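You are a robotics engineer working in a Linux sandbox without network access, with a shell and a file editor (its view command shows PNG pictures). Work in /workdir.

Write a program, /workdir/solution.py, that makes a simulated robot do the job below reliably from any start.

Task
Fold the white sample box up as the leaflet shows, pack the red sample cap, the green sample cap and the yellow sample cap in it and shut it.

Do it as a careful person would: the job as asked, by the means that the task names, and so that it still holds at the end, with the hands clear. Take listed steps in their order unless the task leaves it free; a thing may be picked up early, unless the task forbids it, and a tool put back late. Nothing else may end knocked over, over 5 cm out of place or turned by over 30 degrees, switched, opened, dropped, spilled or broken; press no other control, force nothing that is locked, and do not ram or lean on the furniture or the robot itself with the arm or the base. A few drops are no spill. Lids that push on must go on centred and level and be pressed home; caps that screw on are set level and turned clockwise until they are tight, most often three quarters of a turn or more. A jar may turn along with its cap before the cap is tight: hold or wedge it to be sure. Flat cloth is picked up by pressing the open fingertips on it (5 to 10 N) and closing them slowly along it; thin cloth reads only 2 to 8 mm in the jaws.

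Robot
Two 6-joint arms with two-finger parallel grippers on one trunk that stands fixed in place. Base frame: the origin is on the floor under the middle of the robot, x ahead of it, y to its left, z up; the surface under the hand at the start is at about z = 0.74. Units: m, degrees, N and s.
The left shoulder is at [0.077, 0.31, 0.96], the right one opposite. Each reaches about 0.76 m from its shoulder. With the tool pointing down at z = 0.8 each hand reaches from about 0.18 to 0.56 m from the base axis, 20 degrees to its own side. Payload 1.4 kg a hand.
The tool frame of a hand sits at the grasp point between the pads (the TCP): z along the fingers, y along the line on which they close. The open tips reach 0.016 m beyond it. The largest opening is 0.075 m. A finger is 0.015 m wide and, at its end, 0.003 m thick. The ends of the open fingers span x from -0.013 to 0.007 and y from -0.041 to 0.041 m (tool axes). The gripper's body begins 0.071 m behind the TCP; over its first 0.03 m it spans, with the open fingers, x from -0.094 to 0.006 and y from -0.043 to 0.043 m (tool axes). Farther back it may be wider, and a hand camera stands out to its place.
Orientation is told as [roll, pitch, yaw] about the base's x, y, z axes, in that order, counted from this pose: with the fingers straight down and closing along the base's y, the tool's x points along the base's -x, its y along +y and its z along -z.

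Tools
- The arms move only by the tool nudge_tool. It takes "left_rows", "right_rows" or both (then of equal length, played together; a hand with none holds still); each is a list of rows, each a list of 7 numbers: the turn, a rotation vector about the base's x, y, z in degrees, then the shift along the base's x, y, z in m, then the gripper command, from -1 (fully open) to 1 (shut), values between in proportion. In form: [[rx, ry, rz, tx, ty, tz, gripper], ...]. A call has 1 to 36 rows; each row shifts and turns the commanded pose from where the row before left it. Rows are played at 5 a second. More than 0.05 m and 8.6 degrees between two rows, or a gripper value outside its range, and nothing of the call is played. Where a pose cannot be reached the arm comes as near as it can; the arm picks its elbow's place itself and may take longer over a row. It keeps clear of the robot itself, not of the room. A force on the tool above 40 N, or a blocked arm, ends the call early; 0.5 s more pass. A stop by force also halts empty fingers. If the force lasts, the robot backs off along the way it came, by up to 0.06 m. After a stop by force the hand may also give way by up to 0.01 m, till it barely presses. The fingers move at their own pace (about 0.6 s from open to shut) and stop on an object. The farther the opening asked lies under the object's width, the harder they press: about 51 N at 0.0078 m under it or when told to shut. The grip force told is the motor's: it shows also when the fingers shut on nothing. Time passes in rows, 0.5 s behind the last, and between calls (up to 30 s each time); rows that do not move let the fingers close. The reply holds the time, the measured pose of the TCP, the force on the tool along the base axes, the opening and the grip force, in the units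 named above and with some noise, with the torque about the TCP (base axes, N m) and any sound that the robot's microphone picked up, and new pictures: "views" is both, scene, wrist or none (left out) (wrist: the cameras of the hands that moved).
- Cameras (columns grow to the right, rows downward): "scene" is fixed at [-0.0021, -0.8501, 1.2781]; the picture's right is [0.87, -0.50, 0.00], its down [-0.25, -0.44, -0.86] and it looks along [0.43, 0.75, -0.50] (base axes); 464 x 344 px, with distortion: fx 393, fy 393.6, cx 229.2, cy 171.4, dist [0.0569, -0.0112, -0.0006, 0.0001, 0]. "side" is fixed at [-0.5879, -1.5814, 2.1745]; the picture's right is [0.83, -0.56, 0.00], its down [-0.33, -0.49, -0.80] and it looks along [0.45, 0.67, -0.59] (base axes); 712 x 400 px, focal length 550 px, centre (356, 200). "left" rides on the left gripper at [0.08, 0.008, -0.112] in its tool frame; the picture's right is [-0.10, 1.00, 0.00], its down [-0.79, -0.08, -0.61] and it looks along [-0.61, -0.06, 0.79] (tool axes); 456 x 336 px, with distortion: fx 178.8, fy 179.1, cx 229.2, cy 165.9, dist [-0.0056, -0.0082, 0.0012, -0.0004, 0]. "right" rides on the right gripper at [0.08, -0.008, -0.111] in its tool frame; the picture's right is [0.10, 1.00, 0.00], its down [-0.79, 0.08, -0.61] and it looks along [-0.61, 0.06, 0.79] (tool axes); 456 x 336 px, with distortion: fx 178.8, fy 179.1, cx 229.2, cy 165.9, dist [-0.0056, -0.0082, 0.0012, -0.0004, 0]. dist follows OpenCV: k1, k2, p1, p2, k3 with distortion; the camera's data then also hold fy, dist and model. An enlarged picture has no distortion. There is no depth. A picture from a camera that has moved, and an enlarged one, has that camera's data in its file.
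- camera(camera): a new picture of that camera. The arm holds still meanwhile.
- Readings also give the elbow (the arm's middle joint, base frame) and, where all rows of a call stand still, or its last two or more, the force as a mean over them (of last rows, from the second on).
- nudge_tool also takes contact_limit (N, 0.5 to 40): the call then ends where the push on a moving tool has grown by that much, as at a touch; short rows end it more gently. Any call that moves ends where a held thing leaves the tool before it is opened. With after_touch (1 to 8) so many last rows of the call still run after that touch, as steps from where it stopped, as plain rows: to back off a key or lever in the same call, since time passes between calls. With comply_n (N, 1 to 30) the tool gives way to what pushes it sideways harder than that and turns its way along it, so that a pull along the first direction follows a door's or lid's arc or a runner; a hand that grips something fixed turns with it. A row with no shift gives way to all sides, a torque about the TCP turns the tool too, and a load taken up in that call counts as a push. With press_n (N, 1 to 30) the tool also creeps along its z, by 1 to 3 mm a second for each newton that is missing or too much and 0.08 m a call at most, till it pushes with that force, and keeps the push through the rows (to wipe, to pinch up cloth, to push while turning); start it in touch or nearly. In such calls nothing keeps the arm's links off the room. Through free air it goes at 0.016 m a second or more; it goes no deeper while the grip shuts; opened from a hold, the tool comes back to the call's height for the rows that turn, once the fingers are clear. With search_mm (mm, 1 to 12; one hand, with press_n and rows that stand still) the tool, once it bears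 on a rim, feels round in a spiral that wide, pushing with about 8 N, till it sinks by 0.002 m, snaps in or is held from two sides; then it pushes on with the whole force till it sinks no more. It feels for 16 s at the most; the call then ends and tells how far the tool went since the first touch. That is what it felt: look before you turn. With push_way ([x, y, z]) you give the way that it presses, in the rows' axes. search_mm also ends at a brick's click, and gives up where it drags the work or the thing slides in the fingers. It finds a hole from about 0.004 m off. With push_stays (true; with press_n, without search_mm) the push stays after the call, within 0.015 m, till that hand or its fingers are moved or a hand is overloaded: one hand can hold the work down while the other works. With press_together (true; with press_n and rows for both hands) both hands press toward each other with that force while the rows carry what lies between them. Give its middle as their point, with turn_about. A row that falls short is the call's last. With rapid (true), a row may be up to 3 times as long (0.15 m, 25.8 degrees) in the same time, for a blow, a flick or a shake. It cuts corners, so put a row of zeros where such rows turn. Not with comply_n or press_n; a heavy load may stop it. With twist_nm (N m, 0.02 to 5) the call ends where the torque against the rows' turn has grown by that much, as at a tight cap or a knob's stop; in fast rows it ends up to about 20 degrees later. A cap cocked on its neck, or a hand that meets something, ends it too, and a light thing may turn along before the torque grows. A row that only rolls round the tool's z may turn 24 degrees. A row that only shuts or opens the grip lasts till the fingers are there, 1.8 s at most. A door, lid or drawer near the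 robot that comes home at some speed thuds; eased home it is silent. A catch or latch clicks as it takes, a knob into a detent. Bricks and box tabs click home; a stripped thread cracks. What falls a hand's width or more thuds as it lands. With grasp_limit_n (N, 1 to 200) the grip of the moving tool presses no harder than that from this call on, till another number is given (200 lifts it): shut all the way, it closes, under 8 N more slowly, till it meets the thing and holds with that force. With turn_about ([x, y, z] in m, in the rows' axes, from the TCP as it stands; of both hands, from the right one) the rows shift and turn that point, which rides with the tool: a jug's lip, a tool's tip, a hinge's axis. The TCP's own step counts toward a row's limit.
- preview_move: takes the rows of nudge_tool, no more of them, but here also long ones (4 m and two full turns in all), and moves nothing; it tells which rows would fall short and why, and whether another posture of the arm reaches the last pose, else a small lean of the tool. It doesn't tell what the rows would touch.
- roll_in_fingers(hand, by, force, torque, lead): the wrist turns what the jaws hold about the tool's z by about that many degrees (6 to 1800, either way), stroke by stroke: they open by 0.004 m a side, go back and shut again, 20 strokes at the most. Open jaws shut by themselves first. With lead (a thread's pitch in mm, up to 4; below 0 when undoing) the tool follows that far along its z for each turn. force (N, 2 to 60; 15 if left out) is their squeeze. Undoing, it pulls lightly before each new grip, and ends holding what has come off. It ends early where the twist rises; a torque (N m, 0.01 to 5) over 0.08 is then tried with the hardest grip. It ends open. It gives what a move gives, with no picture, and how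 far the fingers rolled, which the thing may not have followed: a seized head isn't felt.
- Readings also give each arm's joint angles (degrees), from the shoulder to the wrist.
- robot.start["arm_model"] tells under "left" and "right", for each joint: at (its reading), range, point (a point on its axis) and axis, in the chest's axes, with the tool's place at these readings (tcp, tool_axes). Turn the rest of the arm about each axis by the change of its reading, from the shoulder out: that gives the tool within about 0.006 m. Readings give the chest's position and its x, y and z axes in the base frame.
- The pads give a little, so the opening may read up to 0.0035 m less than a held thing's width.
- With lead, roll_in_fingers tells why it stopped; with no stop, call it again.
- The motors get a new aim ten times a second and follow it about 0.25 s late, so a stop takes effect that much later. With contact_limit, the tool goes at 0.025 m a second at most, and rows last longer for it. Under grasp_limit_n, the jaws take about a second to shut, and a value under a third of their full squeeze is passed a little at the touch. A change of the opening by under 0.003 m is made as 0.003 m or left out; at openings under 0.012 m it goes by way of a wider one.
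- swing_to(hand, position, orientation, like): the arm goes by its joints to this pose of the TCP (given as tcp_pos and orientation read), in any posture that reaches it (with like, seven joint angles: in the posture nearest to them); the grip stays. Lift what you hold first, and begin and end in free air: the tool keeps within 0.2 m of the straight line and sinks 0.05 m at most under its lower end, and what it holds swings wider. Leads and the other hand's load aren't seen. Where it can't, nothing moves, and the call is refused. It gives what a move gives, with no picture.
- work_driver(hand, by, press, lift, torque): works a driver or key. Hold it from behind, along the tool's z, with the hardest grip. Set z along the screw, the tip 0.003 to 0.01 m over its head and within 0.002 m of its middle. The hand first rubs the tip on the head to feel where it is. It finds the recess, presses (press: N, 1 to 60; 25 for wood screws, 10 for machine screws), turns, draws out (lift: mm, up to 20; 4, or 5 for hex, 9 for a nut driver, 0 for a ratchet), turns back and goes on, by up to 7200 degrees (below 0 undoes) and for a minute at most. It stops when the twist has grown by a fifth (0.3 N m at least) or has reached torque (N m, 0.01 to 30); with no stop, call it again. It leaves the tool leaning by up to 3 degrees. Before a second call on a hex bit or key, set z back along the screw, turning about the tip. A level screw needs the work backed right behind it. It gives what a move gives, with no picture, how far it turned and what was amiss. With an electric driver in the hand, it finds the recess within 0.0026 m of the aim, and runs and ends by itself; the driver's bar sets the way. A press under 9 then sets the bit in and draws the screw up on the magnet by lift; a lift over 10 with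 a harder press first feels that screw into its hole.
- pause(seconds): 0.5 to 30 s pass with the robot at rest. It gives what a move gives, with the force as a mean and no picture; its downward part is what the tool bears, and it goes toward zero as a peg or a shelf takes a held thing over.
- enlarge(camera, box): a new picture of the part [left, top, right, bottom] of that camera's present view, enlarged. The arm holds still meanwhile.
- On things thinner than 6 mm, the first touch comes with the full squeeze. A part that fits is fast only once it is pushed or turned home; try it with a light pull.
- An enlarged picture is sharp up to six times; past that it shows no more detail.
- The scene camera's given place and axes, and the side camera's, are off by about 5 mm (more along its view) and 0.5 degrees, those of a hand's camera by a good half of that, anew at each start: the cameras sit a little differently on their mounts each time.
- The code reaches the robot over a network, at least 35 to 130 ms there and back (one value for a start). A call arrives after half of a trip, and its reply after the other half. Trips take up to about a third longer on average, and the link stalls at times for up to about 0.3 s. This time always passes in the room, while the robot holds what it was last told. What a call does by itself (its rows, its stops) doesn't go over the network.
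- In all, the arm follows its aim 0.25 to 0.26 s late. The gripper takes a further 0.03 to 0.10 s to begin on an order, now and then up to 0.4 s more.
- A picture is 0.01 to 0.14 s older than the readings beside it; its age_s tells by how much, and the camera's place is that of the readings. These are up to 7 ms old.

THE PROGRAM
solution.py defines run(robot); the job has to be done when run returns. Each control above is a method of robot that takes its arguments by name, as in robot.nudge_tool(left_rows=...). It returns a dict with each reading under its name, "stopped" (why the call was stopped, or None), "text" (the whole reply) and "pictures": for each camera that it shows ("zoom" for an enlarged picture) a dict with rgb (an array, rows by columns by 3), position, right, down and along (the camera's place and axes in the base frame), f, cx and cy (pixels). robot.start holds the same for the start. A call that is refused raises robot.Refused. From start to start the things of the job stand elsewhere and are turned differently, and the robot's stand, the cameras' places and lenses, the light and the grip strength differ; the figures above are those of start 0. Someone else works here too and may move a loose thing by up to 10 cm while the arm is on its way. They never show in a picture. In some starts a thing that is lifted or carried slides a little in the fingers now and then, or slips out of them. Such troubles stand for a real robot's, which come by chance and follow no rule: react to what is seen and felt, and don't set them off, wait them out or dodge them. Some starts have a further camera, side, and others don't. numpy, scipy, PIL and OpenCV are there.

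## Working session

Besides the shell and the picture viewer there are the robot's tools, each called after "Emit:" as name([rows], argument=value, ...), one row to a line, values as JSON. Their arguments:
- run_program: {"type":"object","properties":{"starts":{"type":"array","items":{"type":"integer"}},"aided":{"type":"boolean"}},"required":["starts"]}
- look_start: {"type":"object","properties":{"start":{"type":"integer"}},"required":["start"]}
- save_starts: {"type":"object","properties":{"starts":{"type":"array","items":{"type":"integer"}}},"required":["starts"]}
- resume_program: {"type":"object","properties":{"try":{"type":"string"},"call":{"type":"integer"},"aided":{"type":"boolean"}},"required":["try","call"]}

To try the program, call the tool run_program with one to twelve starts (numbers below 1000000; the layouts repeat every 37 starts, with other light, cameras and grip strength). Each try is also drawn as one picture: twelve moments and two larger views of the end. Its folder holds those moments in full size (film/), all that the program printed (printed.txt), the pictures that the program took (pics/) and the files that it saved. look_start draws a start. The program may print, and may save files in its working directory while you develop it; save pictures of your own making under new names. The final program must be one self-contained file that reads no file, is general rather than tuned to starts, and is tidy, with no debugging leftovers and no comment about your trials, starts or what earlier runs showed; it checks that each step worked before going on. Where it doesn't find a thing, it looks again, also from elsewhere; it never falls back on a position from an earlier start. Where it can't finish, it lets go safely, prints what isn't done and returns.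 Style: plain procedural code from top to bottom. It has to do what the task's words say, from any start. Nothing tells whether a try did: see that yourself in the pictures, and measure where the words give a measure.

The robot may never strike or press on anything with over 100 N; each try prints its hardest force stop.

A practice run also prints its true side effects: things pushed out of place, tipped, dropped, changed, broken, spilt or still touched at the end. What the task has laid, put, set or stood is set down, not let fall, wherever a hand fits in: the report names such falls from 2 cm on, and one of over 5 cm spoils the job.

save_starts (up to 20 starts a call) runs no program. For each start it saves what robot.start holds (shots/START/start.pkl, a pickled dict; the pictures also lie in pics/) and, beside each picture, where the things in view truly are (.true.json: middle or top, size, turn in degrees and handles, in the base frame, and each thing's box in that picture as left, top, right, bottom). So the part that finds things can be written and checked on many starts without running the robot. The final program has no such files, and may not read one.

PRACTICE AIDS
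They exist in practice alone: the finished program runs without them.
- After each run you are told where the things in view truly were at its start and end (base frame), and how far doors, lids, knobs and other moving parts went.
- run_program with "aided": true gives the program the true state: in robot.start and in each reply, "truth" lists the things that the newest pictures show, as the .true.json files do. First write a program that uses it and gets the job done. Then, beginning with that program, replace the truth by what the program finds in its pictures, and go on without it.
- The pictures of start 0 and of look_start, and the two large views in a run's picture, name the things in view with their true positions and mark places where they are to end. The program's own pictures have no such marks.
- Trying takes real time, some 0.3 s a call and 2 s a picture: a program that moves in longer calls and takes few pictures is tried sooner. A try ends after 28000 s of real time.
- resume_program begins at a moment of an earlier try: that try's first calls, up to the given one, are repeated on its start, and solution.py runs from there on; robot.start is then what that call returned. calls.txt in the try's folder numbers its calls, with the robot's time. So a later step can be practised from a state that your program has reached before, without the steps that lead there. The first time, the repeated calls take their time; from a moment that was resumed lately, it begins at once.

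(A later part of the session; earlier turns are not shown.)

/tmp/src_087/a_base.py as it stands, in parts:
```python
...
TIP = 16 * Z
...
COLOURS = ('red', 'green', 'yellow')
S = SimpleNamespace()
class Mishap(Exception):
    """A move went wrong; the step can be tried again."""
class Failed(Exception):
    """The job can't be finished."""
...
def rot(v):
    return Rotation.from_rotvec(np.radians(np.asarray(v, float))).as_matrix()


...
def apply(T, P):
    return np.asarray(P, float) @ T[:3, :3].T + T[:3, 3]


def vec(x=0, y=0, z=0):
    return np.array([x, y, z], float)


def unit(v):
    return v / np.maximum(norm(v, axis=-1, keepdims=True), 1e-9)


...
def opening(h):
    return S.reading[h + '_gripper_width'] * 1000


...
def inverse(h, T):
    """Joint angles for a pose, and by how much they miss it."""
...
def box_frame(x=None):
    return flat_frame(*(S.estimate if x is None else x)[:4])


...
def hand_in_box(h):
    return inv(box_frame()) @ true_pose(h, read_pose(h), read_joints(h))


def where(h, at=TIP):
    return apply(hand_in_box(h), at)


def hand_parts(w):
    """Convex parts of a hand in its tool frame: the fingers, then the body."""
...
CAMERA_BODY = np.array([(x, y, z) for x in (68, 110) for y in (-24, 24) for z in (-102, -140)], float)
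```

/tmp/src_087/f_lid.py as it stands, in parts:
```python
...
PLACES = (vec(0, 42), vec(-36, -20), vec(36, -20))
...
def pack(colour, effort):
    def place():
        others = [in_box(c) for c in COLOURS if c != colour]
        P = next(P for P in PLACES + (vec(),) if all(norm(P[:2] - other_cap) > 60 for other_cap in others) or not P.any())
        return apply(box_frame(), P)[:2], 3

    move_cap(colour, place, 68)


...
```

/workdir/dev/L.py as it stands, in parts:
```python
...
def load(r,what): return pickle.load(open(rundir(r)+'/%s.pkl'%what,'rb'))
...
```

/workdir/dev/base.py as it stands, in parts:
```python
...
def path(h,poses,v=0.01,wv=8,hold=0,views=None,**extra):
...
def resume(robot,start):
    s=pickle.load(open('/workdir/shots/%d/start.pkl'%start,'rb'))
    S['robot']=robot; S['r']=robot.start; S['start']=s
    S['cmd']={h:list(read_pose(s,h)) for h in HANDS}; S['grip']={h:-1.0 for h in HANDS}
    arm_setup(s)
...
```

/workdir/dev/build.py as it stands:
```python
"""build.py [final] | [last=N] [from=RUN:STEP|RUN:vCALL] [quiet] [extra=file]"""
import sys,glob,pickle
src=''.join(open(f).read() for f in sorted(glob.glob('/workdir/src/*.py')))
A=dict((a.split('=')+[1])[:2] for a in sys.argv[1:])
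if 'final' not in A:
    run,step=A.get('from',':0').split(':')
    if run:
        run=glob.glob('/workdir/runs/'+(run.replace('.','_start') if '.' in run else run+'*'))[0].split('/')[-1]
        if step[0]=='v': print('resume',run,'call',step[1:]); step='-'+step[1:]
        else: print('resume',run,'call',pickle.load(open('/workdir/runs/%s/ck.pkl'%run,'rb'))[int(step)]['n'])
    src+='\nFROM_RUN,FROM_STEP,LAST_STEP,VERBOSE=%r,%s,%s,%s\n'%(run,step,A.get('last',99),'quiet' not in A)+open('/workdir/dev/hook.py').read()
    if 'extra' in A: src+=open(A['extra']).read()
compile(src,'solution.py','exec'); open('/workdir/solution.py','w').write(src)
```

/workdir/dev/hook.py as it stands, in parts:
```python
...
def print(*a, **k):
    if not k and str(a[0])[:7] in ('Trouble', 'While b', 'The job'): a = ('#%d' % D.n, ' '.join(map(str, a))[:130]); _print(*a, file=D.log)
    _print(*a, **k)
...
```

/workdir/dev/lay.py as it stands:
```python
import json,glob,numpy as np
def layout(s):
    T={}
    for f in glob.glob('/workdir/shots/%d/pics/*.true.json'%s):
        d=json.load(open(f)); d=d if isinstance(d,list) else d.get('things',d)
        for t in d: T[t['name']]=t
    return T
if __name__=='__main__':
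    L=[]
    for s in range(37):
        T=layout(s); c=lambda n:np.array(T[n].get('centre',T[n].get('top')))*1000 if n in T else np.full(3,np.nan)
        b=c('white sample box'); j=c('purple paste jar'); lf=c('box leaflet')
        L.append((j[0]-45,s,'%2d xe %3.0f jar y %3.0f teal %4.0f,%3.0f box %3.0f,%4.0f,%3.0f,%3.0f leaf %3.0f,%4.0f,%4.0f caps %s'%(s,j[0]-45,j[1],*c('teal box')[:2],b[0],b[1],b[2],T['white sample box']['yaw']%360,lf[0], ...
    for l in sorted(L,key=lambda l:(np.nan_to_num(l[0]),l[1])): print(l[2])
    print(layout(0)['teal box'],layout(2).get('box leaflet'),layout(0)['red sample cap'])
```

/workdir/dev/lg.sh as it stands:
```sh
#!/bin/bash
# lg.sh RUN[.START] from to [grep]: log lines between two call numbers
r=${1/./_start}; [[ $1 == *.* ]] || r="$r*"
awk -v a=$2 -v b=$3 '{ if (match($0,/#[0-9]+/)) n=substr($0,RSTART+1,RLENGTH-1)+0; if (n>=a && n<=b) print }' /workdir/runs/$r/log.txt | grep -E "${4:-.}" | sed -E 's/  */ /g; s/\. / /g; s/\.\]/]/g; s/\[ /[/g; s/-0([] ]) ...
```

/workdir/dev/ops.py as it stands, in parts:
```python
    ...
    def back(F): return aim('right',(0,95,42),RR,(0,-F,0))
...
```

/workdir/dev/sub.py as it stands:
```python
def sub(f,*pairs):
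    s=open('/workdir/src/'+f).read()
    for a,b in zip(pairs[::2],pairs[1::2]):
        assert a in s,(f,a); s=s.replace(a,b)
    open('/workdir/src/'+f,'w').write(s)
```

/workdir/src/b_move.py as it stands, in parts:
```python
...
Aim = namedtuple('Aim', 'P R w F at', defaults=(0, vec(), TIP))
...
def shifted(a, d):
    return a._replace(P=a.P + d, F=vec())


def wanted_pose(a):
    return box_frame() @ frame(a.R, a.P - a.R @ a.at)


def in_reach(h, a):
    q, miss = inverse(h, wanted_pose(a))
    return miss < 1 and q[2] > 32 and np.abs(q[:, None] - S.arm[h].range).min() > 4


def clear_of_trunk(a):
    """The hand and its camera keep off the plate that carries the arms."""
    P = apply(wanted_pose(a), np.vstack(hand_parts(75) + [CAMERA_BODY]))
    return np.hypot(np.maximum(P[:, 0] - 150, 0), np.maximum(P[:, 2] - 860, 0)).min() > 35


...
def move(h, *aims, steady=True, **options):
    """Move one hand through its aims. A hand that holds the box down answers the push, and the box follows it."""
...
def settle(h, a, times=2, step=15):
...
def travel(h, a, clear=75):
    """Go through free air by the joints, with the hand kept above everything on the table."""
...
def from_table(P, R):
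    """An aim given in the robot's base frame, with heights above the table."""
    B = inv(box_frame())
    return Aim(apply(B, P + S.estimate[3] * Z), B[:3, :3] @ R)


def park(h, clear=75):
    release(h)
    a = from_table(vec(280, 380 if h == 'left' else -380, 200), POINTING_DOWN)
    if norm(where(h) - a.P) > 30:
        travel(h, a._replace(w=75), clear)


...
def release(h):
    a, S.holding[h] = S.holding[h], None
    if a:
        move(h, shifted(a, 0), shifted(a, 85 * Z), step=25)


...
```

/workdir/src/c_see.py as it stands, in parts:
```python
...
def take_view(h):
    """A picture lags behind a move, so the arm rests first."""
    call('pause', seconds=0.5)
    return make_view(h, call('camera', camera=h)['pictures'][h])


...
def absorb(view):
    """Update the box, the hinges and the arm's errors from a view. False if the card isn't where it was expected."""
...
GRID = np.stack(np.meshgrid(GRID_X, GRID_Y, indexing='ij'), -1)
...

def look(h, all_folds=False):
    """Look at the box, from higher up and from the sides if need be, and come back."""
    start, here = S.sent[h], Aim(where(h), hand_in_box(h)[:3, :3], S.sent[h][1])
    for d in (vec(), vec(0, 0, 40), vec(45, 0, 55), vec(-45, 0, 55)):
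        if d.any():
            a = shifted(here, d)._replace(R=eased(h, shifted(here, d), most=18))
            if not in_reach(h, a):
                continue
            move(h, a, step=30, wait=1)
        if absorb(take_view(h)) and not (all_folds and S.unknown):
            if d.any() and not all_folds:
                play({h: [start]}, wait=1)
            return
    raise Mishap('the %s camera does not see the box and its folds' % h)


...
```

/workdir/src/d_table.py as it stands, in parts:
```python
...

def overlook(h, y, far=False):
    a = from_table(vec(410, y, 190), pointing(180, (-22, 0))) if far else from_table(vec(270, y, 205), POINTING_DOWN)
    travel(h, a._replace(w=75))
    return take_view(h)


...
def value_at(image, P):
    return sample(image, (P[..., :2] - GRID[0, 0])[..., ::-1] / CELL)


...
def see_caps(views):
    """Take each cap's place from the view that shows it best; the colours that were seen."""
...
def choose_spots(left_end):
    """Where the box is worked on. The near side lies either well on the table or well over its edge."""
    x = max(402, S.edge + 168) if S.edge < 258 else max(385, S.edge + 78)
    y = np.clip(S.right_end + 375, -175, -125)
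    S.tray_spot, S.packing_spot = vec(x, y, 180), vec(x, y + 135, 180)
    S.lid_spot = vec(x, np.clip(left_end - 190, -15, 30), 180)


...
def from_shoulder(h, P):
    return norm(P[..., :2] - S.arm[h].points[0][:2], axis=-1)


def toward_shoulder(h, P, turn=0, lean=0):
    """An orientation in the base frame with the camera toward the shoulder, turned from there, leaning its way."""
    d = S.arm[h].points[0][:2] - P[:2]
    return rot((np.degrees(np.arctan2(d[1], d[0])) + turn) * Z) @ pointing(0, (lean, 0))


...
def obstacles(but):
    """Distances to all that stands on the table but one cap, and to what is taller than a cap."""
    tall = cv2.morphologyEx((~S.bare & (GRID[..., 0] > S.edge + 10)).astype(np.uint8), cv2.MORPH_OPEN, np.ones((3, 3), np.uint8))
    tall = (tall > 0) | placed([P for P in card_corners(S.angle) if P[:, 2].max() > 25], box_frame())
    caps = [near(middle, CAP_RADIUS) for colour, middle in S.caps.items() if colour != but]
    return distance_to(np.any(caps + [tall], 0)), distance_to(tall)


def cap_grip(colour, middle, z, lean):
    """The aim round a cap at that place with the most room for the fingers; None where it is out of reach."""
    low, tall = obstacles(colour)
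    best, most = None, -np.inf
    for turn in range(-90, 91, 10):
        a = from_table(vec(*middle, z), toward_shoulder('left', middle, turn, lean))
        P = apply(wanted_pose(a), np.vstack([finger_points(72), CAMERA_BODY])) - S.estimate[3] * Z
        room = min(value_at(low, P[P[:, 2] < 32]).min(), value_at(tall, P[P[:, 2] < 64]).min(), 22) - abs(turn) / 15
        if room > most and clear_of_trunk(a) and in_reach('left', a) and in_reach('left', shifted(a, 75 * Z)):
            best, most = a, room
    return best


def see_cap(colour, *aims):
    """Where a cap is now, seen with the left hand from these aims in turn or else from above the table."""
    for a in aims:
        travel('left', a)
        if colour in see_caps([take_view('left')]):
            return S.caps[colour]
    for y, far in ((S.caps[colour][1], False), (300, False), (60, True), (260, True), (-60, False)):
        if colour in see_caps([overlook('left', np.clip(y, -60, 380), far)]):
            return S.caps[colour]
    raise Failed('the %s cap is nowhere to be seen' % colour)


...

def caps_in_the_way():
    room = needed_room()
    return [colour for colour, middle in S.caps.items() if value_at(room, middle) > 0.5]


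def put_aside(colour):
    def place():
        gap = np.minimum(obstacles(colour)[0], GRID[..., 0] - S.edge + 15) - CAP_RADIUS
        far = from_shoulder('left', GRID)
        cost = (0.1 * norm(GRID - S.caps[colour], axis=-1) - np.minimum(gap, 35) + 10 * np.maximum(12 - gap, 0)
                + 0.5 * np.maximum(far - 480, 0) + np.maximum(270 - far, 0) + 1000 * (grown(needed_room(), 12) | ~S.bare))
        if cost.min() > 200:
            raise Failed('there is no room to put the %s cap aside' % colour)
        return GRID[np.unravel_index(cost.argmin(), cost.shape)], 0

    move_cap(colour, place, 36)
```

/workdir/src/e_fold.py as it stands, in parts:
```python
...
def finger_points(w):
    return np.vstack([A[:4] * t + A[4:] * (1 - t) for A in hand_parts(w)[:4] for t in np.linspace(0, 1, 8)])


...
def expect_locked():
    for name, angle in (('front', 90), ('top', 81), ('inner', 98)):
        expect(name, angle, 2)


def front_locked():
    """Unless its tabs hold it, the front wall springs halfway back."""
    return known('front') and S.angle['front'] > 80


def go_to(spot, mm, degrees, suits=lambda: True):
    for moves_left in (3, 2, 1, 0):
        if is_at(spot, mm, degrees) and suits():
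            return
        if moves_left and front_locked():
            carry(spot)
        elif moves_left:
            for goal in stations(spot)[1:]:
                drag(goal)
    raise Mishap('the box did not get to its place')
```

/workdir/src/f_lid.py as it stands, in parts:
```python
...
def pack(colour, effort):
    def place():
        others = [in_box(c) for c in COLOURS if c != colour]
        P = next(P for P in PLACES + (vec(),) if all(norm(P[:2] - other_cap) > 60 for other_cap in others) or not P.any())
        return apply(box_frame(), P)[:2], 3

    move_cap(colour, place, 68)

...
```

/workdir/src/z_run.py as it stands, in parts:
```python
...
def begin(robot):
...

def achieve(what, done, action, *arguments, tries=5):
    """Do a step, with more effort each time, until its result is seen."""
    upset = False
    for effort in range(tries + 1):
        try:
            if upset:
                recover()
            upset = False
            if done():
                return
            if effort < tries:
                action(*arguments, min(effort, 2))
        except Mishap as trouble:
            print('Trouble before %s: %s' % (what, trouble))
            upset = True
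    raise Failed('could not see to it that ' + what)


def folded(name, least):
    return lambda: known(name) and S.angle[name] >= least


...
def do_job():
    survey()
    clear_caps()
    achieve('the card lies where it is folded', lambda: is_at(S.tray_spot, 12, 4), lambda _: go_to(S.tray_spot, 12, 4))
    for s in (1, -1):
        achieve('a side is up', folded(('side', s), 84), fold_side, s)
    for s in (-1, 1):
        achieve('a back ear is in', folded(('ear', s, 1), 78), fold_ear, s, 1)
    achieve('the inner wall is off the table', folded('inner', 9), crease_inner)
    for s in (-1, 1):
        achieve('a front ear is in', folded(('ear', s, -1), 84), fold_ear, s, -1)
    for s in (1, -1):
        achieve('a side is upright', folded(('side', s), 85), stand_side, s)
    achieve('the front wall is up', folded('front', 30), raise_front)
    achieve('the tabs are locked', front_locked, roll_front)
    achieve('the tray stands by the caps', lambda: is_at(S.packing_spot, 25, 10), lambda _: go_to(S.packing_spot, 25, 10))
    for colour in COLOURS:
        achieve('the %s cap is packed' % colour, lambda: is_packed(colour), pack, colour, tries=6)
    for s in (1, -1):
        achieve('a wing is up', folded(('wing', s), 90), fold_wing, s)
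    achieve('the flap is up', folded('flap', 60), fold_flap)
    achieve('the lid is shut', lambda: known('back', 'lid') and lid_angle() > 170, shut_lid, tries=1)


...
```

```bash
cd /workdir; python3 dev/lay.py | cut -c1-200 | head -38
cat > dev/r1.py <<'E'
exec(open('/workdir/dev/L.py').read())
z=pickle.load(open('shots/2/start.pkl','rb')); begin(types.SimpleNamespace(start=z)); S.estimate[:3]=0,0,0
sh=S.arm['left'].points[0]; d=unit(vec(-1,0.3))
for turn in (0,30,45,60,90):
  for lean in (20,30,40,45,50,55,60):
    def aim(r):
        m=sh[:2]-d[:2]*r
        return from_table(vec(*m,3),rot(lean*np.cross(Z,d))@toward_shoulder('left',m,turn))
    r=500
    while in_reach('left',aim(r+3)) and in_reach('left',shifted(aim(r+3),70*Z)): r+=3
    a=aim(r); T=wanted_pose(a); P=apply(T,np.vstack([A[:4]*t+A[4:]*(1-t) for A in hand_parts(0)[:4] for t in np.linspace(0,1,40)]))-vec(0,0,740)
    tip=apply(T,TIP)-vec(0,0,740); Q=P[P[:,2]<26]-tip
    B=apply(T,np.vstack([hand_parts(0)[4],CAMERA_BODY]))[:,2].min()-740
    best=min((norm(Q[:,:2]+o*-d[:2],axis=1).max(),o) for o in range(-20,21))
    print(turn,lean,'reach',r,'back %.0f'%(Q@d).max(),'body %.0f'%B,'radius %.0f at %d'%best, 'q2 at+12: %.0f'%inverse('left',wanted_pose(aim(r+12)))[0][2])
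E
python3 dev/r1.py
```

```text
21 xe nan jar y nan teal  nan,nan box 387,-109,741,157 leaf nan, nan, nan caps 366,214 536,247 267,183
34 xe nan jar y nan teal  nan,nan box 333,-141,741,148 leaf nan, nan, nan caps 284,113 428,134 525,158
 2 xe 190 jar y 345 teal  420,430 box 409,-180,741,172 leaf nan, nan, nan caps 278,177 496,147 381,129
 3 xe 190 jar y 245 teal  420,330 box 489,-146,741,171 leaf nan, nan, nan caps 236,162 401,129 273,-37
13 xe 190 jar y 345 teal  nan,nan box 402, -93,741,143 leaf nan, nan, nan caps 258,242 485,190 389,146
29 xe 190 jar y 295 teal  420,380 box 423,-169,741,165 leaf nan, nan, nan caps 275, 55 334,193 473,215
10 xe 240 jar y 245 teal  nan,nan box 423,-248,741,152 leaf nan, nan, nan caps 329, 58 379,154 273,165
12 xe 240 jar y 245 teal  nan,nan box 426,-192,741,223 leaf nan, nan, nan caps 420, 98 300,155 579, 24
14 xe 240 jar y 195 teal  470,280 box 401,-302,741,148 leaf nan, nan, nan caps 294, 35 428, 95 552, 28
17 xe 240 jar y 345 teal  nan,nan box 388,-146,741,220 leaf nan, nan, nan caps 334,160 474,127 603,252
22 xe 240 jar y 395 teal  nan,nan box 482, -58,741,166 leaf nan, nan, nan caps 333,226 448,228 553,286
32 xe 240 jar y 345 teal  nan,nan box 466,-157,741,158 leaf nan, nan, nan caps 562,135 410,253 426,158
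35 xe 240 jar y 395 teal  nan,nan box 414,-102,741,145 leaf nan, nan, nan caps 363,186 370,312 470,255
36 xe 240 jar y 245 teal  nan,nan box 478,-236,741,358 leaf nan, nan, nan caps 297, 85 612,143 439,152
 0 xe 290 jar y 295 teal  nan,nan box 533,-187,741,173 leaf nan, nan, nan caps 353,183 356,  6 591,193
 1 xe 290 jar y 295 teal  nan,nan box 505,-209,741,160 leaf nan, nan, nan caps 322,-41 330,138 649,199
 5 xe 290 jar y 245 teal  520,330 box 454,-226,741,193 leaf nan, nan, nan caps 333, 23 535,130 464, 35
 6 xe 290 jar y 395 teal  520,480 box 514,  64,741,163 leaf nan, nan, nan caps 373,306 319,205 622,302
 7 xe 290 jar y 295 teal  nan,nan box 467,-203,741,168 leaf nan, nan, nan caps 470,183 382,127 646,131
 8 xe 290 jar y 245 teal  520,330 box 467,-224,741,171 leaf nan, nan, nan caps 521, 21 680, 39 361,164
15 xe 290 jar y 245 teal  nan,nan box 492,-201,741,164 leaf nan, nan, nan caps 361, 20 482, 72 343,161
18 xe 290 jar y 395 teal  nan,nan box 415, -91,741,166 leaf nan, nan, nan caps 341,253 492,227 651,242
19 xe 290 jar y 295 teal  nan,nan box 452,-128,741,153 leaf nan, nan, nan caps 640,115 501,206 533,103
20 xe 290 jar y 295 teal  nan,nan box 460,-249,741,219 leaf nan, nan, nan caps 368, 49 586,139 554, 35
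24 xe 290 jar y 345 teal  nan,nan box 524,-148,741,176 leaf nan, nan, nan caps 371,122 516,146 677, 97
26 xe 290 jar y 295 teal  520,380 box 449,-278,741,201 leaf nan, nan, nan caps 521,199 481, 20 613,172
28 xe 290 jar y 195 teal  nan,nan box 467,-303,741,186 leaf nan, nan, nan caps 346, 13 433,  3 419,108
33 xe 290 jar y 245 teal  nan,nan box 501,-213,741,156 leaf nan, nan, nan caps 474, 54 395,148 655, 39
 4 xe 340 jar y 395 teal  nan,nan box 506,-145,741,178 leaf nan, nan, nan caps 403,203 742,218 594,281
 9 xe 340 jar y 345 teal  nan,nan box 493,-125,741,214 leaf nan, nan, nan caps 397,161 533,175 643,245
11 xe 340 jar y 345 teal  570,430 box 484,-158,741,203 leaf nan, nan, nan caps 483,157 437,251 593,143
16 xe 340 jar y 295 teal  570,380 box 478,-183,741,148 leaf nan, nan, nan caps 429,175 590,108 749,170
23 xe 340 jar y 295 teal  nan,nan box 497,-176,741,153 leaf nan, nan, nan caps 403,202 451,106 601, 68
25 xe 340 jar y 345 teal  nan,nan box 494,-191,741,182 leaf nan, nan, nan caps 388,130 632, 87 674,183
27 xe 340 jar y 245 teal  nan,nan box 545,-194,741,133 leaf nan, nan, nan caps 453, 35 491,138 618, 61
30 xe 340 jar y 345 teal  nan,nan box 482,-157,741,159 leaf nan, nan, nan caps 473,244 411,124 624,192
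31 xe 340 jar y 345 teal  nan,nan box 502,-161,741,212 leaf nan, nan, nan caps 453,248 516,120 652,169
0 20 reach 563 back 16 body 72 radius 17 at 1 q2 at+12: 31
0 30 reach 608 back 21 body 50 radius 17 at 6 q2 at+12: 31
0 40 reach 653 back 28 body 23 radius 19 at 12 q2 at+12: 24
0 45 reach 674 back 32 body 9 radius 20 at 16 q2 at+12: 18
0 50 reach 695 back 38 body -5 radius 24 at 19 q2 at+12: 15
0 55 reach 713 back 44 body -19 radius 30 at 20 q2 at+12: 2
0 60 reach 725 back 53 body -33 radius 39 at 20 q2 at+12: 13
30 20 reach 569 back 19 body 64 radius 19 at 0 q2 at+12: 30
30 30 reach 614 back 25 body 52 radius 20 at 6 q2 at+12: 29
30 40 reach 659 back 35 body 24 radius 23 at 14 q2 at+12: 17
30 45 reach 677 back 42 body 11 radius 25 at 19 q2 at+12: 21
30 50 reach 698 back 51 body -3 radius 33 at 20 q2 at+12: 13
30 55 reach 713 back 62 body -17 radius 45 at 20 q2 at+12: 21
30 60 reach 728 back 80 body -31 radius 63 at 20 q2 at+12: 15
45 20 reach 575 back 20 body 61 radius 22 at -2 q2 at+12: 30
45 30 reach 620 back 27 body 50 radius 22 at 5 q2 at+12: 28
45 40 reach 662 back 38 body 32 radius 24 at 14 q2 at+12: 24
45 45 reach 683 back 45 body 19 radius 26 at 20 q2 at+12: 12
45 50 reach 701 back 57 body 6 radius 39 at 20 q2 at+12: 6
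45 55 reach 716 back 74 body -7 radius 55 at 20 q2 at+12: 5
45 60 reach 731 back 82 body -20 radius 64 at 20 q2 at+12: 13
60 20 reach 584 back 19 body 59 radius 26 at 1 q2 at+12: 29
60 30 reach 629 back 27 body 47 radius 27 at 5 q2 at+12: 25
60 40 reach 671 back 39 body 33 radius 27 at 12 q2 at+12: 14
60 45 reach 689 back 49 body 26 radius 30 at 20 q2 at+12: 11
60 50 reach 707 back 61 body 18 radius 41 at 20 q2 at+12: 12
60 55 reach 722 back 82 body 9 radius 63 at 20 q2 at+12: 2
60 60 reach 734 back 84 body -4 radius 64 at 20 q2 at+12: 2
90 20 reach 605 back 17 body 59 radius 31 at 17 q2 at+12: 29
90 30 reach 650 back 24 body 46 radius 37 at 20 q2 at+12: 19
90 40 reach 689 back 36 body 32 radius 46 at 20 q2 at+12: 11
90 45 reach 707 back 45 body 24 radius 54 at 20 q2 at+12: 16
90 50 reach 719 back 61 body 17 radius 64 at 20 q2 at+12: 3
90 55 reach 731 back 82 body 9 radius 78 at 20 q2 at+12: 4
90 60 reach 740 back 84 body 1 radius 98 at 20 q2 at+12: 3Traceback (most recent call last):
  File "/workdir/dev/lay.py", line 15, in <module>
    print(layout(0)['teal box'],layout(2).get('box leaflet'),layout(0)['red sample cap'])
          ~~~~~~~~~^^^^^^^^^^^^
KeyError: 'teal box'
```

```bash
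cd /workdir; cp -r src /tmp/src_091; python3 - <<'E'
exec(open('dev/sub.py').read())
s=open('src/d_table.py').read()
i=s.index('def cap_grip('); j=s.index('def see_cap(')
s=s[:i]+'''def cap_grip(colour, middle, floor, lean):
    """The aim round a cap at that place with the most room for the hand, and that room.

    At the end of the arm's reach the cap is taken short of its middle.
    """
    low, tall = obstacles(colour)
    best, most = None, -np.inf
    for turn in sorted(range(-110, 111, 10), key=abs):
        R = toward_shoulder('left', middle, turn, lean)
        a = from_table(vec(*middle, floor + 7 + abs(lean) / 9) + 5 * max(lean - 43, 0) * unit(R[:, 0] * [1, 1, 0]), R)
        P = apply(wanted_pose(a), np.vstack([finger_points(72), CAMERA_BODY])) - S.estimate[3] * Z
        room = min(value_at(low, P[P[:, 2] < 32]).min(), value_at(tall, P[P[:, 2] < 64]).min(), trunk_gap(a) - 22, 22)
        if room - abs(turn) / 15 > most and in_reach('left', a) and in_reach('left', shifted(a, 75 * Z)):
            best, most = a, room - abs(turn) / 15
    return best, most


def best_lean(colour, goal, floor, leans):
    """A cap is taken and set down with the same lean, so that it stays level. None if no lean reaches both places."""
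    rooms = [sum(cap_grip(colour, *place, lean)[1] for place in ((S.caps[colour], 0), (goal, floor)))
             - abs(lean - 8) / 5 - 4 * max(lean - 43, 0) for lean in leans]
    return leans[np.argmax(rooms)] if np.isfinite(max(rooms)) else None


'''+s[j:]
i=s.index('def see_cap('); j=s.index('def caps_in_the_way(')
s=s[:i]+'''def see_cap(colour, a):
    """Where a cap is now, seen with the left hand from this aim or else from above the table."""
    travel('left', a)
    if colour in see_caps([take_view('left')]):
        return S.caps[colour]
    for y, far in ((S.caps[colour][1], False), (300, False), (60, True), (260, True), (-60, False)):
        if colour in see_caps([overlook('left', np.clip(y, -60, 380), far)]):
            return S.caps[colour]
    raise Mishap('the %s cap is nowhere to be seen' % colour)


def take_cap(colour, place, leans):
    """Bring the hand over a cap until the cap is seen where the hand is, and grip it. Gives the hand's lean."""
    park('right')
    release('left')
    for _ in range(4):
        before, lean = S.caps[colour], best_lean(colour, *place(), leans)
        if lean is None:
            return None
        a = cap_grip(colour, before, 0, lean)[0]._replace(w=75)
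        if norm(see_cap(colour, shifted(a, 70 * Z)) - before) < 12:
            break
    else:
        raise Mishap('the %s cap is not where it was seen' % colour)
    a = shifted(a, box_frame()[:3, :3].T @ vec(*(S.caps[colour] - before)))
    settle('left', shifted(a, 32 * Z))
    move('left', a, step=10, wait=1)
    move('left', a._replace(w=0), wait=6, grasp_limit_n=12)
    if not holds_cap():
        raise Mishap('the %s cap is not in the jaws' % colour)
    return lean


def holds_cap():
    return 46 < opening('left') < 63 and S.sent['left'][1] == 0


def bring_cap(colour, goal, floor, lean, height):
    """Carry the cap in the left hand at that height to above a place; gives the aim for setting it down."""
    a = cap_grip(colour, goal, floor, lean)[0]
    if a is None:
        raise Mishap('the place for the %s cap is out of reach' % colour)
    travel('left', shifted(a, height * Z), clear=height)
    return a


def move_cap(colour, place, height, leans, in_box=False):
    """Move a cap to the place that `place()` gives. After a mishap on the way it is put back. False if out of reach."""
    lean = take_cap(colour, place, leans)
    if lean is None:
        return False
    here = Aim(where('left'), hand_in_box('left')[:3, :3])
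    goal, floor = place()
    try:
        move('left', shifted(here, height * Z), step=15)
        a = bring_cap(colour, goal, floor, lean, height)
        if in_box:
            look('left')
            goal, floor = place()
            a = bring_cap(colour, goal, floor, lean, height)
    except Mishap:
        if holds_cap():
            set_down(bring_cap(colour, S.caps[colour], 0, lean, height), height)
        raise
    S.caps[colour] = goal
    set_down(a, height)
    return True


def set_down(a, height):
    settle('left', shifted(a, max(32, height - 25) * Z))
    settle('left', shifted(a, 8 * Z), times=1, step=10)
    move('left', a._replace(F=-Z), step=4, wait=1)
    a = a._replace(w=70)
    move('left', a, wait=3, grasp_limit_n=200)
    move('left', shifted(a, 75 * Z), step=15)
    view = take_view('left')
    absorb(view)
    see_caps([view])


'''+s[j:]
s=s.replace('''    move_cap(colour, place, 36)
''','''    if not move_cap(colour, place, 40, LEANS + FAR_LEANS):
        raise Mishap('the %s cap is out of reach' % colour)
''')
s=s.replace('''def overlook(h, y''','''LEANS, FAR_LEANS = (-8, 0, 7, 13, 19, 25), (31, 37, 41, 43, 44, 45, 46, 47)


def overlook(h, y''')
open('src/d_table.py','w').write(s)
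sub('b_move.py','''def clear_of_trunk(a):
    """The hand and its camera keep off the plate that carries the arms."""''','''def trunk_gap(a):
    """How far the hand and its camera keep off the plate that carries the arms."""''',').min() > 35',').min()')
sub('f_lid.py','''    move_cap(colour, place, 68)
''','''    if not move_cap(colour, place, 72, LEANS, into_box=True):
        put_aside(colour)
''')
sub('d_table.py','in_box=False','into_box=False','if in_box:','if into_box:')
sub('z_run.py','''def achieve(what, done, action, *arguments, tries=5):''','''def achieve(what, done, action, *arguments, tries=5, needed=True):''',
"""    raise Failed('could not see to it that ' + what)""","""    if needed or upset:
        raise Failed('could not see to it that ' + what)""",
"folded(('side', s), 85), stand_side, s)","folded(('side', s), 85), stand_side, s, tries=2, needed=False)")
E
cat > dev/r2.py <<'E'
exec(open('/workdir/dev/L.py').read()); sys.path.insert(0,'dev'); from lay import layout
import time
for s in map(int,sys.argv[1:]):
    z=pickle.load(open('shots/%d/start.pkl'%s,'rb')); begin(types.SimpleNamespace(start=z)); T=layout(s)
    edge=T['purple paste jar']['centre'][0]*1000-45 if 'purple paste jar' in T else 190
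    S.edge,S.right_end=edge-8,-600; S.bare=(GRID[...,0]>edge)&(GRID[...,1]<400); choose_spots(300); S.estimate[:3]=S.packing_spot
    for t in (1,-1): S.angle.update({('side',t):90,('ear',t,1):90,('ear',t,-1):90})
    expect_locked(); S.caps={c:np.array(T[c+' sample cap']['centre'][:2])*1000 for c in COLOURS}; out=[]
    for c,P in zip(COLOURS,PLACES):
        goal=apply(box_frame(),P)[:2]; t0=time.time(); lean=best_lean(c,goal,3,LEANS)
        if lean is None:
            def move_cap(c,place,h,leans):
                g,f=place(); lean=best_lean(c,g,f,leans)
                out.append('[%.0f aside %s lean %s'%(from_shoulder('left',S.caps[c]),g,lean)+(' %.0f %.0f]'%(cap_grip(c,S.caps[c],0,lean)[1],cap_grip(c,g,0,lean)[1]) if lean is not None else '')); S.caps[c]=g; return True
            put_aside(c); lean=best_lean(c,goal,3,LEANS)
        out.append('%s %.0f lean %s'%(c[0],from_shoulder('left',S.caps[c]),lean)+(' room %.0f %.0f'%(cap_grip(c,S.caps[c],0,lean)[1],cap_grip(c,goal,3,lean)[1]) if lean is not None else '')); S.caps[c]=goal
    print(s,*out,'%.1fs'%(time.time()-t0),sep=' | ')
E
python3 dev/r2.py 4 16 8 24 33 25 7 19 13 3 21 2 10 27 31
```

```text
4 | r 356 lean 25 room 22 19 | [687 aside [530. 210.] lean 46 21 22] | g 478 lean 19 room 22 8 | y 534 lean 19 room 22 6 | 0.9s
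16 | r 390 lean 25 room 22 19 | g 564 lean 25 room 22 8 | [701 aside [530. 205.] lean 47 22 22] | y 480 lean 7 room 22 10 | 4.8s
8 | r 539 lean 19 room 20 17 | [673 aside [505. 120.] lean 44 22 21] | g 480 lean 19 room 22 7 | y 330 lean 7 room 22 11 | 0.2s
24 | r 358 lean 25 room 22 19 | g 481 lean 19 room 22 7 | [649 aside [515. 150.] lean 41 22 22] | y 479 lean 7 room 22 11 | 3.9s
33 | r 482 lean 7 room 12 15 | g 368 lean 19 room 22 7 | [650 aside [505. 120.] lean 41 22 22] | y 480 lean 7 room 22 11 | 3.7s
25 | r 369 lean 25 room 22 19 | [610 aside [510. 135.] lean 31 22 22] | g 479 lean 19 room 22 8 | [625 aside [530. 205.] lean 37 22 22] | y 479 lean 7 room 22 10 | 3.4s
7 | r 426 lean 25 room 22 19 | g 366 lean 25 room 22 8 | [610 aside [520. 165.] lean 31 22 22] | y 479 lean 7 room 22 11 | 3.0s
19 | [608 aside [445. 130.] lean 31 22 22] | r 421 lean 25 room 22 19 | g 451 lean 19 room 22 7 | y 512 lean 13 room 21 7 | 0.5s
13 | r 206 lean 25 room 17 19 | g 439 lean 7 room 22 5 | y 363 lean 7 room 22 10 | 0.2s
3 | r 224 lean 25 room -0 19 | g 381 lean 19 room 22 7 | y 399 lean 7 room 1 10 | 0.2s
21 | r 318 lean 25 room 22 19 | g 479 lean 7 room 22 5 | y 238 lean 7 room 19 10 | 0.3s
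2 | r 250 lean 25 room 19 19 | g 462 lean 7 room 22 5 | y 364 lean 7 room 21 10 | 0.2s
10 | r 362 lean 25 room 3 19 | g 351 lean 7 room 22 5 | y 252 lean 7 room 20 10 | 0.3s
27 | r 474 lean 25 room 17 19 | g 460 lean 19 room 22 8 | [607 aside [505. 120.] lean 31 22 22] | y 480 lean 7 room 22 10 | 3.2s
31 | r 396 lean 25 room 22 19 | g 490 lean 19 room 22 8 | [606 aside [530. 205.] lean 31 22 22] | y 479 lean 7 room 22 10 | 3.3s
```

```bash
cd /workdir; python3 - <<'E'
exec(open('dev/sub.py').read())
sub('d_table.py','''        if room - abs(turn) / 15 > most and in_reach('left', a) and in_reach('left', shifted(a, 75 * Z)):
            best, most = a, room - abs(turn) / 15
''','''        room -= 2 * max(5 - room, 0) + abs(turn) / 15
        if room > most and in_reach('left', a) and in_reach('left', shifted(a, 75 * Z)):
            best, most = a, room
''','''    here = Aim(where('left'), hand_in_box('left')[:3, :3])
    goal, floor = place()
''','''    here, origin = Aim(where('left'), hand_in_box('left')[:3, :3]), S.caps[colour]
    goal, floor = place()
''','''            look('left')
            goal, floor = place()
            a = bring_cap(colour, goal, floor, lean, height)
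''','''            look('left')
            before, goal = goal, place()[0]
            if norm(goal - before) > 20:
                raise Mishap('the box has been moved')
            a = bring_cap(colour, goal, floor, lean, height)
''','''        if holds_cap():
            set_down(bring_cap(colour, S.caps[colour], 0, lean, height), height)
''','''        S.caps[colour] = origin
        if holds_cap():
            set_down(bring_cap(colour, origin, 0, lean, height), height)
''','''    view = take_view('left')
    absorb(view)
    see_caps([view])
''','''    glance('left')
''')
sub('c_see.py','''def look(h, all_folds=False):''','''def glance(h):
    """Note the box and the caps from where the hand is. False if the box isn't seen where it was expected."""
    view = take_view(h)
    found = absorb(view)
    see_caps([view])
    return found


def look(h, all_folds=False):''','if absorb(take_view(h)) and not','if glance(h) and not')
sub('e_fold.py','''def go_to(spot, mm, degrees, suits=lambda: True):
''','''def go_to(spot, mm, degrees, suits=lambda: True):
    """See to it that the box is at a spot, with no cap where the hands work."""
    if not front_locked():
        for colour in caps_in_the_way():
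            put_aside(colour)
''')
sub('f_lid.py','''        P = next(P for P in PLACES + (vec(),) if all(norm(P[:2] - other_cap) > 60 for other_cap in others) or not P.any())
        return apply(box_frame(), P)[:2], 3

''','''        P = max(PLACES, key=lambda P: min(62, *norm(P[:2] - others, axis=1)))
        return apply(box_frame(), P)[:2], 3

    go_to(S.packing_spot, 35, 15)
''')
E
W=200 dev/lg.sh 091.14 525 560 | cut -c1-200; grep -h "^2[01]@" runs/091*/log.txt runs/08[789]*/log.txt | sed 's/rs=.*iw=[0-9()]* //'
```

```text
 #525 pack/move_cap/settle l [-1 41 53] w57 F[-1 0 0]
 lag l [0.8 1.1 -0.2] aim [0 42 53]
 #526 pack/move_cap/settle l [-1 41 17] w57 F[0 1 0]
 lag l [0.8 0.9 0.9] aim [0 42 18]
 #527 pack/move_cap l [1 41 9] w57 F[-1 1 2]
 #528 pack/move_cap l [0 41 8] w70 F[0 -1 0]
 #529 pack/move_cap l [1 41 79] w70 F[1 -1 0]
#531 CAPS red [404 -82][417 -81] green [414 118][428 117]
15@515 the red cap is packed x1: box 401,-41,180 (416,-42,180) rs=91 ls=91 rfe=94(90) rbe=94 lfe=101(90) lbe=85 fw=90 wt=81 iw=98
==== step 16 call 531 the green cap is packed
 #532 move_cap/hover/see_cap/travel l [-13 -162 72] w0 F[-1 0 0]
#534 CAPS red [402 -84][417 -81] green [411 118][428 117]
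 #535 pack/move_cap/settle l [-10 -161 37] w75 F[0 -1 0]
 lag l [0.5 1.3 2.1] aim [-9 -159 39]
 #536 pack/move_cap/settle l [-8 -160 37] w75 F[0 0 0]
 lag l [-0.6 0.7 2.1] aim [-9 -159 39]
 #537 pack/move_cap l [-10 -159 10] w75 F[-1 2 0]
 #538 pack/move_cap l [-9 -160 8] w0 F[1 0 0]
#538 Trouble before the green cap is packed: the green cap is not in the jaws
 #539 recover/back_off l [-10 -160 8] w0 F[0 -1 0]
 #540 recover/back_off l [-9 -161 85] w0 F[1 0 1]
 #541 recover/back_off r [120 340 200] w75 F[0 -1 0]
 #542 recover/back_off r [120 340 200] w75 F[0 0 -1]
 #543 recover/overlook/travel l [134 -373 201] w75 F[0 0 0]
 #546 recover/overlook/travel r [132 61 203] w75 F[0 -1 0]
 #549 recover/overlook/travel r [129 337 204] w75 F[0 0 1]
 #552 recover/overlook/travel l [130 -153 202] w75 F[0 0 0]
#545 SEE l recover/find_box ok 201/0.87 box 397,-46,180 (416,-42,180) rs=91 ls=90 rfe=94(90) rbe=94 lfe=101 lbe=85 fw=90 wt=81 iw=98
#548 SEE r recover/find_box ok 369/0.93 box 399,-44,180 (416,-42,180) rs=91 ls=91 rfe=94(90) rbe=94 lfe=101 lbe=85 fw=90 wt=81 iw=98
#551 SEE r recover/find_box ok 329/0.86 box 399,-44,180 (416,-42,180) rs=91 ls=91 rfe=94(90) rbe=94 lfe=101 lbe=85 fw=89 wt=81 iw=98
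#554 SEE l recover/find_box ok 386/0.92 box 399,-43,180 (416,-42,180) rs=92 ls=91 rfe=94(90) rbe=94 lfe=101(90) lbe=85 fw=89 wt=81 iw=98
#554 CAPS red [405 -92][417 -81] green [353 87][368 94] yellow [490 118][510 119]
 #555 move_cap/hover/see_cap/travel l [45 -131 76] w0 F[0 0 1]
#557 CAPS red [402 -82][417 -81] green [351 94][368 94] yellow [490 120][510 119]
 #558 pack/move_cap/settle l [47 -137 38] w75 F[-1 -1 0]
 lag l [1.8 0.3 1.3] aim [49 -137 39]
 #559 pack/move_cap/settle l [50 -139 36] w75 F[0 0 0]
 lag l [-1 2 2.5] aim [49 -137 39]
 #560 pack/move_cap l [46 -136 24] w75 F[1 -3 7]
20@713 the flap is up x2: box 403,17,177 (419,17,177) lf=64 rlw=96 llw=95
21@768 the lid is shut x1: box 405,29,176 (421,30,176) bw=84(88) l=98(94) lf=62(85) rlw=96 llw=95
20@624 the flap is up x2: box 400,26,178 (407,28,179) lf=64 rlw=96 llw=95
21@680 the lid is shut x1: box 398,41,178 (406,45,179) bw=87 l=90 lf=63(90) rlw=95 llw=95
20@559 the flap is up x1: box 404,29,176 (411,23,175) lf=61 rlw=91 llw=101
21@597 the lid is shut x1: box 408,40,175 (414,34,174) bw=86 l=97(88) lf=60(91) rlw=90 llw=101
20@512 the flap is up x1: box 390,30,179 (387,34,179) lf=61 rlw=96 llw=100
21@545 the lid is shut x1: box 391,32,178 (390,52,179) bw=97(87) l=79(89) lf=62(90) rlw=95 llw=100
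```

```bash
cd /workdir; W=200 dev/lg.sh 091.14 560 575 | cut -c1-200; grep -h "move_cap l" runs/091*/log.txt | grep -B1 "w5[0-9]" | grep w75 | cut -c1-80
```

```text
 #560 pack/move_cap l [46 -136 24] w75 F[1 -3 7]
 #561 pack/move_cap l [50 -138 7] w57 F[0 0 1]
 #562 pack/move_cap l [50 -140 72] w57 F[-1 1 0]
 #563 pack/move_cap/travel l [-37 -23 77] w57 F[1 -1 0]
 #564 pack/move_cap/settle l [-38 -22 54] w57 F[0 -1 0]
 lag l [1.5 2.3 -1.3] aim [-36 -20 53]
 #565 pack/move_cap/settle l [-36 -21 52] w57 F[0 0 1]
 lag l [0.2 0.5 0.5] aim [-36 -20 53]
 #566 pack/move_cap/settle l [-37 -20 19] w57 F[0 0 0]
 lag l [0.9 -0.2 -1.2] aim [-36 -20 18]
 #567 pack/move_cap l [-34 -21 10] w57 F[0 0 3]
 #568 pack/move_cap l [-35 -20 8] w70 F[-1 0 -1]
 #569 pack/move_cap l [-34 -20 77] w70 F[-2 1 0]
#571 CAPS red [404 -86][418 -85] green [439 -21][452 -21] yellow [495 118][510 119]
16@531 the green cap is packed x2: box 399,-43,180 (417,-47,180) rs=92 ls=91 rfe=94(90) rbe=94 lfe=101(90) lbe=85 fw=89 wt=81 iw=98
==== step 17 call 571 the yellow cap is packed
 #572 move_cap/hover/see_cap/travel l [-95 -163 72] w0 F[-1 0 0]
#574 CAPS yellow [496 121][510 119]
 #575 pack/move_cap/settle l [-98 -165 39] w75 F[0 -1 0]
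 lag l [0.9 -0.3 -0.2] aim [-97 -165 39]
  #22 clear_caps/put_aside/move_cap l [313. -69.   6.] w75 F[ 0. -1.  0.]
  #39 clear_caps/put_aside/move_cap l [ 231. -195.    7.] w75 F[-1.  0. -1.]
  #56 clear_caps/put_aside/move_cap l [  81. -200.   11.] w75 F[ 0. -1. -0.]
  #560 pack/move_cap l [  46. -136.   24.] w75 F[ 1. -3.  7.]
  #576 pack/move_cap l [ -97. -166.    7.] w75 F[ 1. -0. -1.]
  #446 pack/move_cap l [ -15. -228.   10.] w75 F[-1.  1. -0.]
  #19 clear_caps/put_aside/move_cap l [-188.  313.    8.] w75 F[ 1. -1.  0.]
  #35 clear_caps/put_aside/move_cap l [-47. 390.   6.] w75 F[-0. -1.  1.]
  #458 pack/move_cap l [ 105. -217.    8.] w75 F[ 0. -1. -1.]
  #491 pack/move_cap l [ -28. -222.    8.] w75 F[ 0.  0. -0.]
  #394 pack/move_cap l [ -77. -229.    9.] w75 F[-0.  0.  0.]
  #411 pack/move_cap l [   8. -174.    8.] w75 F[-1. -1. -0.]
```

```bash
cd /workdir; python3 - <<'E'
exec(open('dev/sub.py').read())
s=open('src/d_table.py').read()
i=s.index('    for _ in range(4):\n        before, lean'); j=s.index("    move('left', a, step=10, wait=1)\n    move('left', a._replace(w=0), wait=6, grasp_limit_n=12)")
s=s[:i]+'''    for _ in range(5):
        planned, lean = S.caps[colour], best_lean(colour, *place(), leans)
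        if lean is None:
            return None
        a = cap_grip(colour, planned, 0, lean)[0]._replace(w=75)
        seen = see_cap(colour, shifted(a, 70 * Z))
        if norm(seen - planned) < 12:
            a = shifted(a, box_frame()[:3, :3].T @ vec(*(seen - planned)))
            settle('left', shifted(a, 32 * Z))
            see_caps([take_view('left')])
            if norm(S.caps[colour] - seen) < 7:
                break
    else:
        raise Mishap('the %s cap is not where it was seen' % colour)
'''+s[j:]
open('src/d_table.py','w').write(s)
sub('z_run.py',"folded('flap', 60)","folded('flap', 48)")
E
python3 dev/build.py quiet; cat dev/sm.sh
```

```text
#!/bin/bash
# sm.sh RUN: one line per start: steps with more than one action, troubles, last state
for d in /workdir/runs/$1*; do echo "== $(basename $d): $(grep -E '^[0-9]+@' $d/log.txt | sed -E 's/^([0-9]+)@([0-9]+) .* x([0-9]+):.*/\1@\2x\3/' | grep -v 'x[01]$' | tr '\n' ' ')"; grep -E '^[0-9]+@' $d/log.txt | tail -1 | cut -c1-260; done
```

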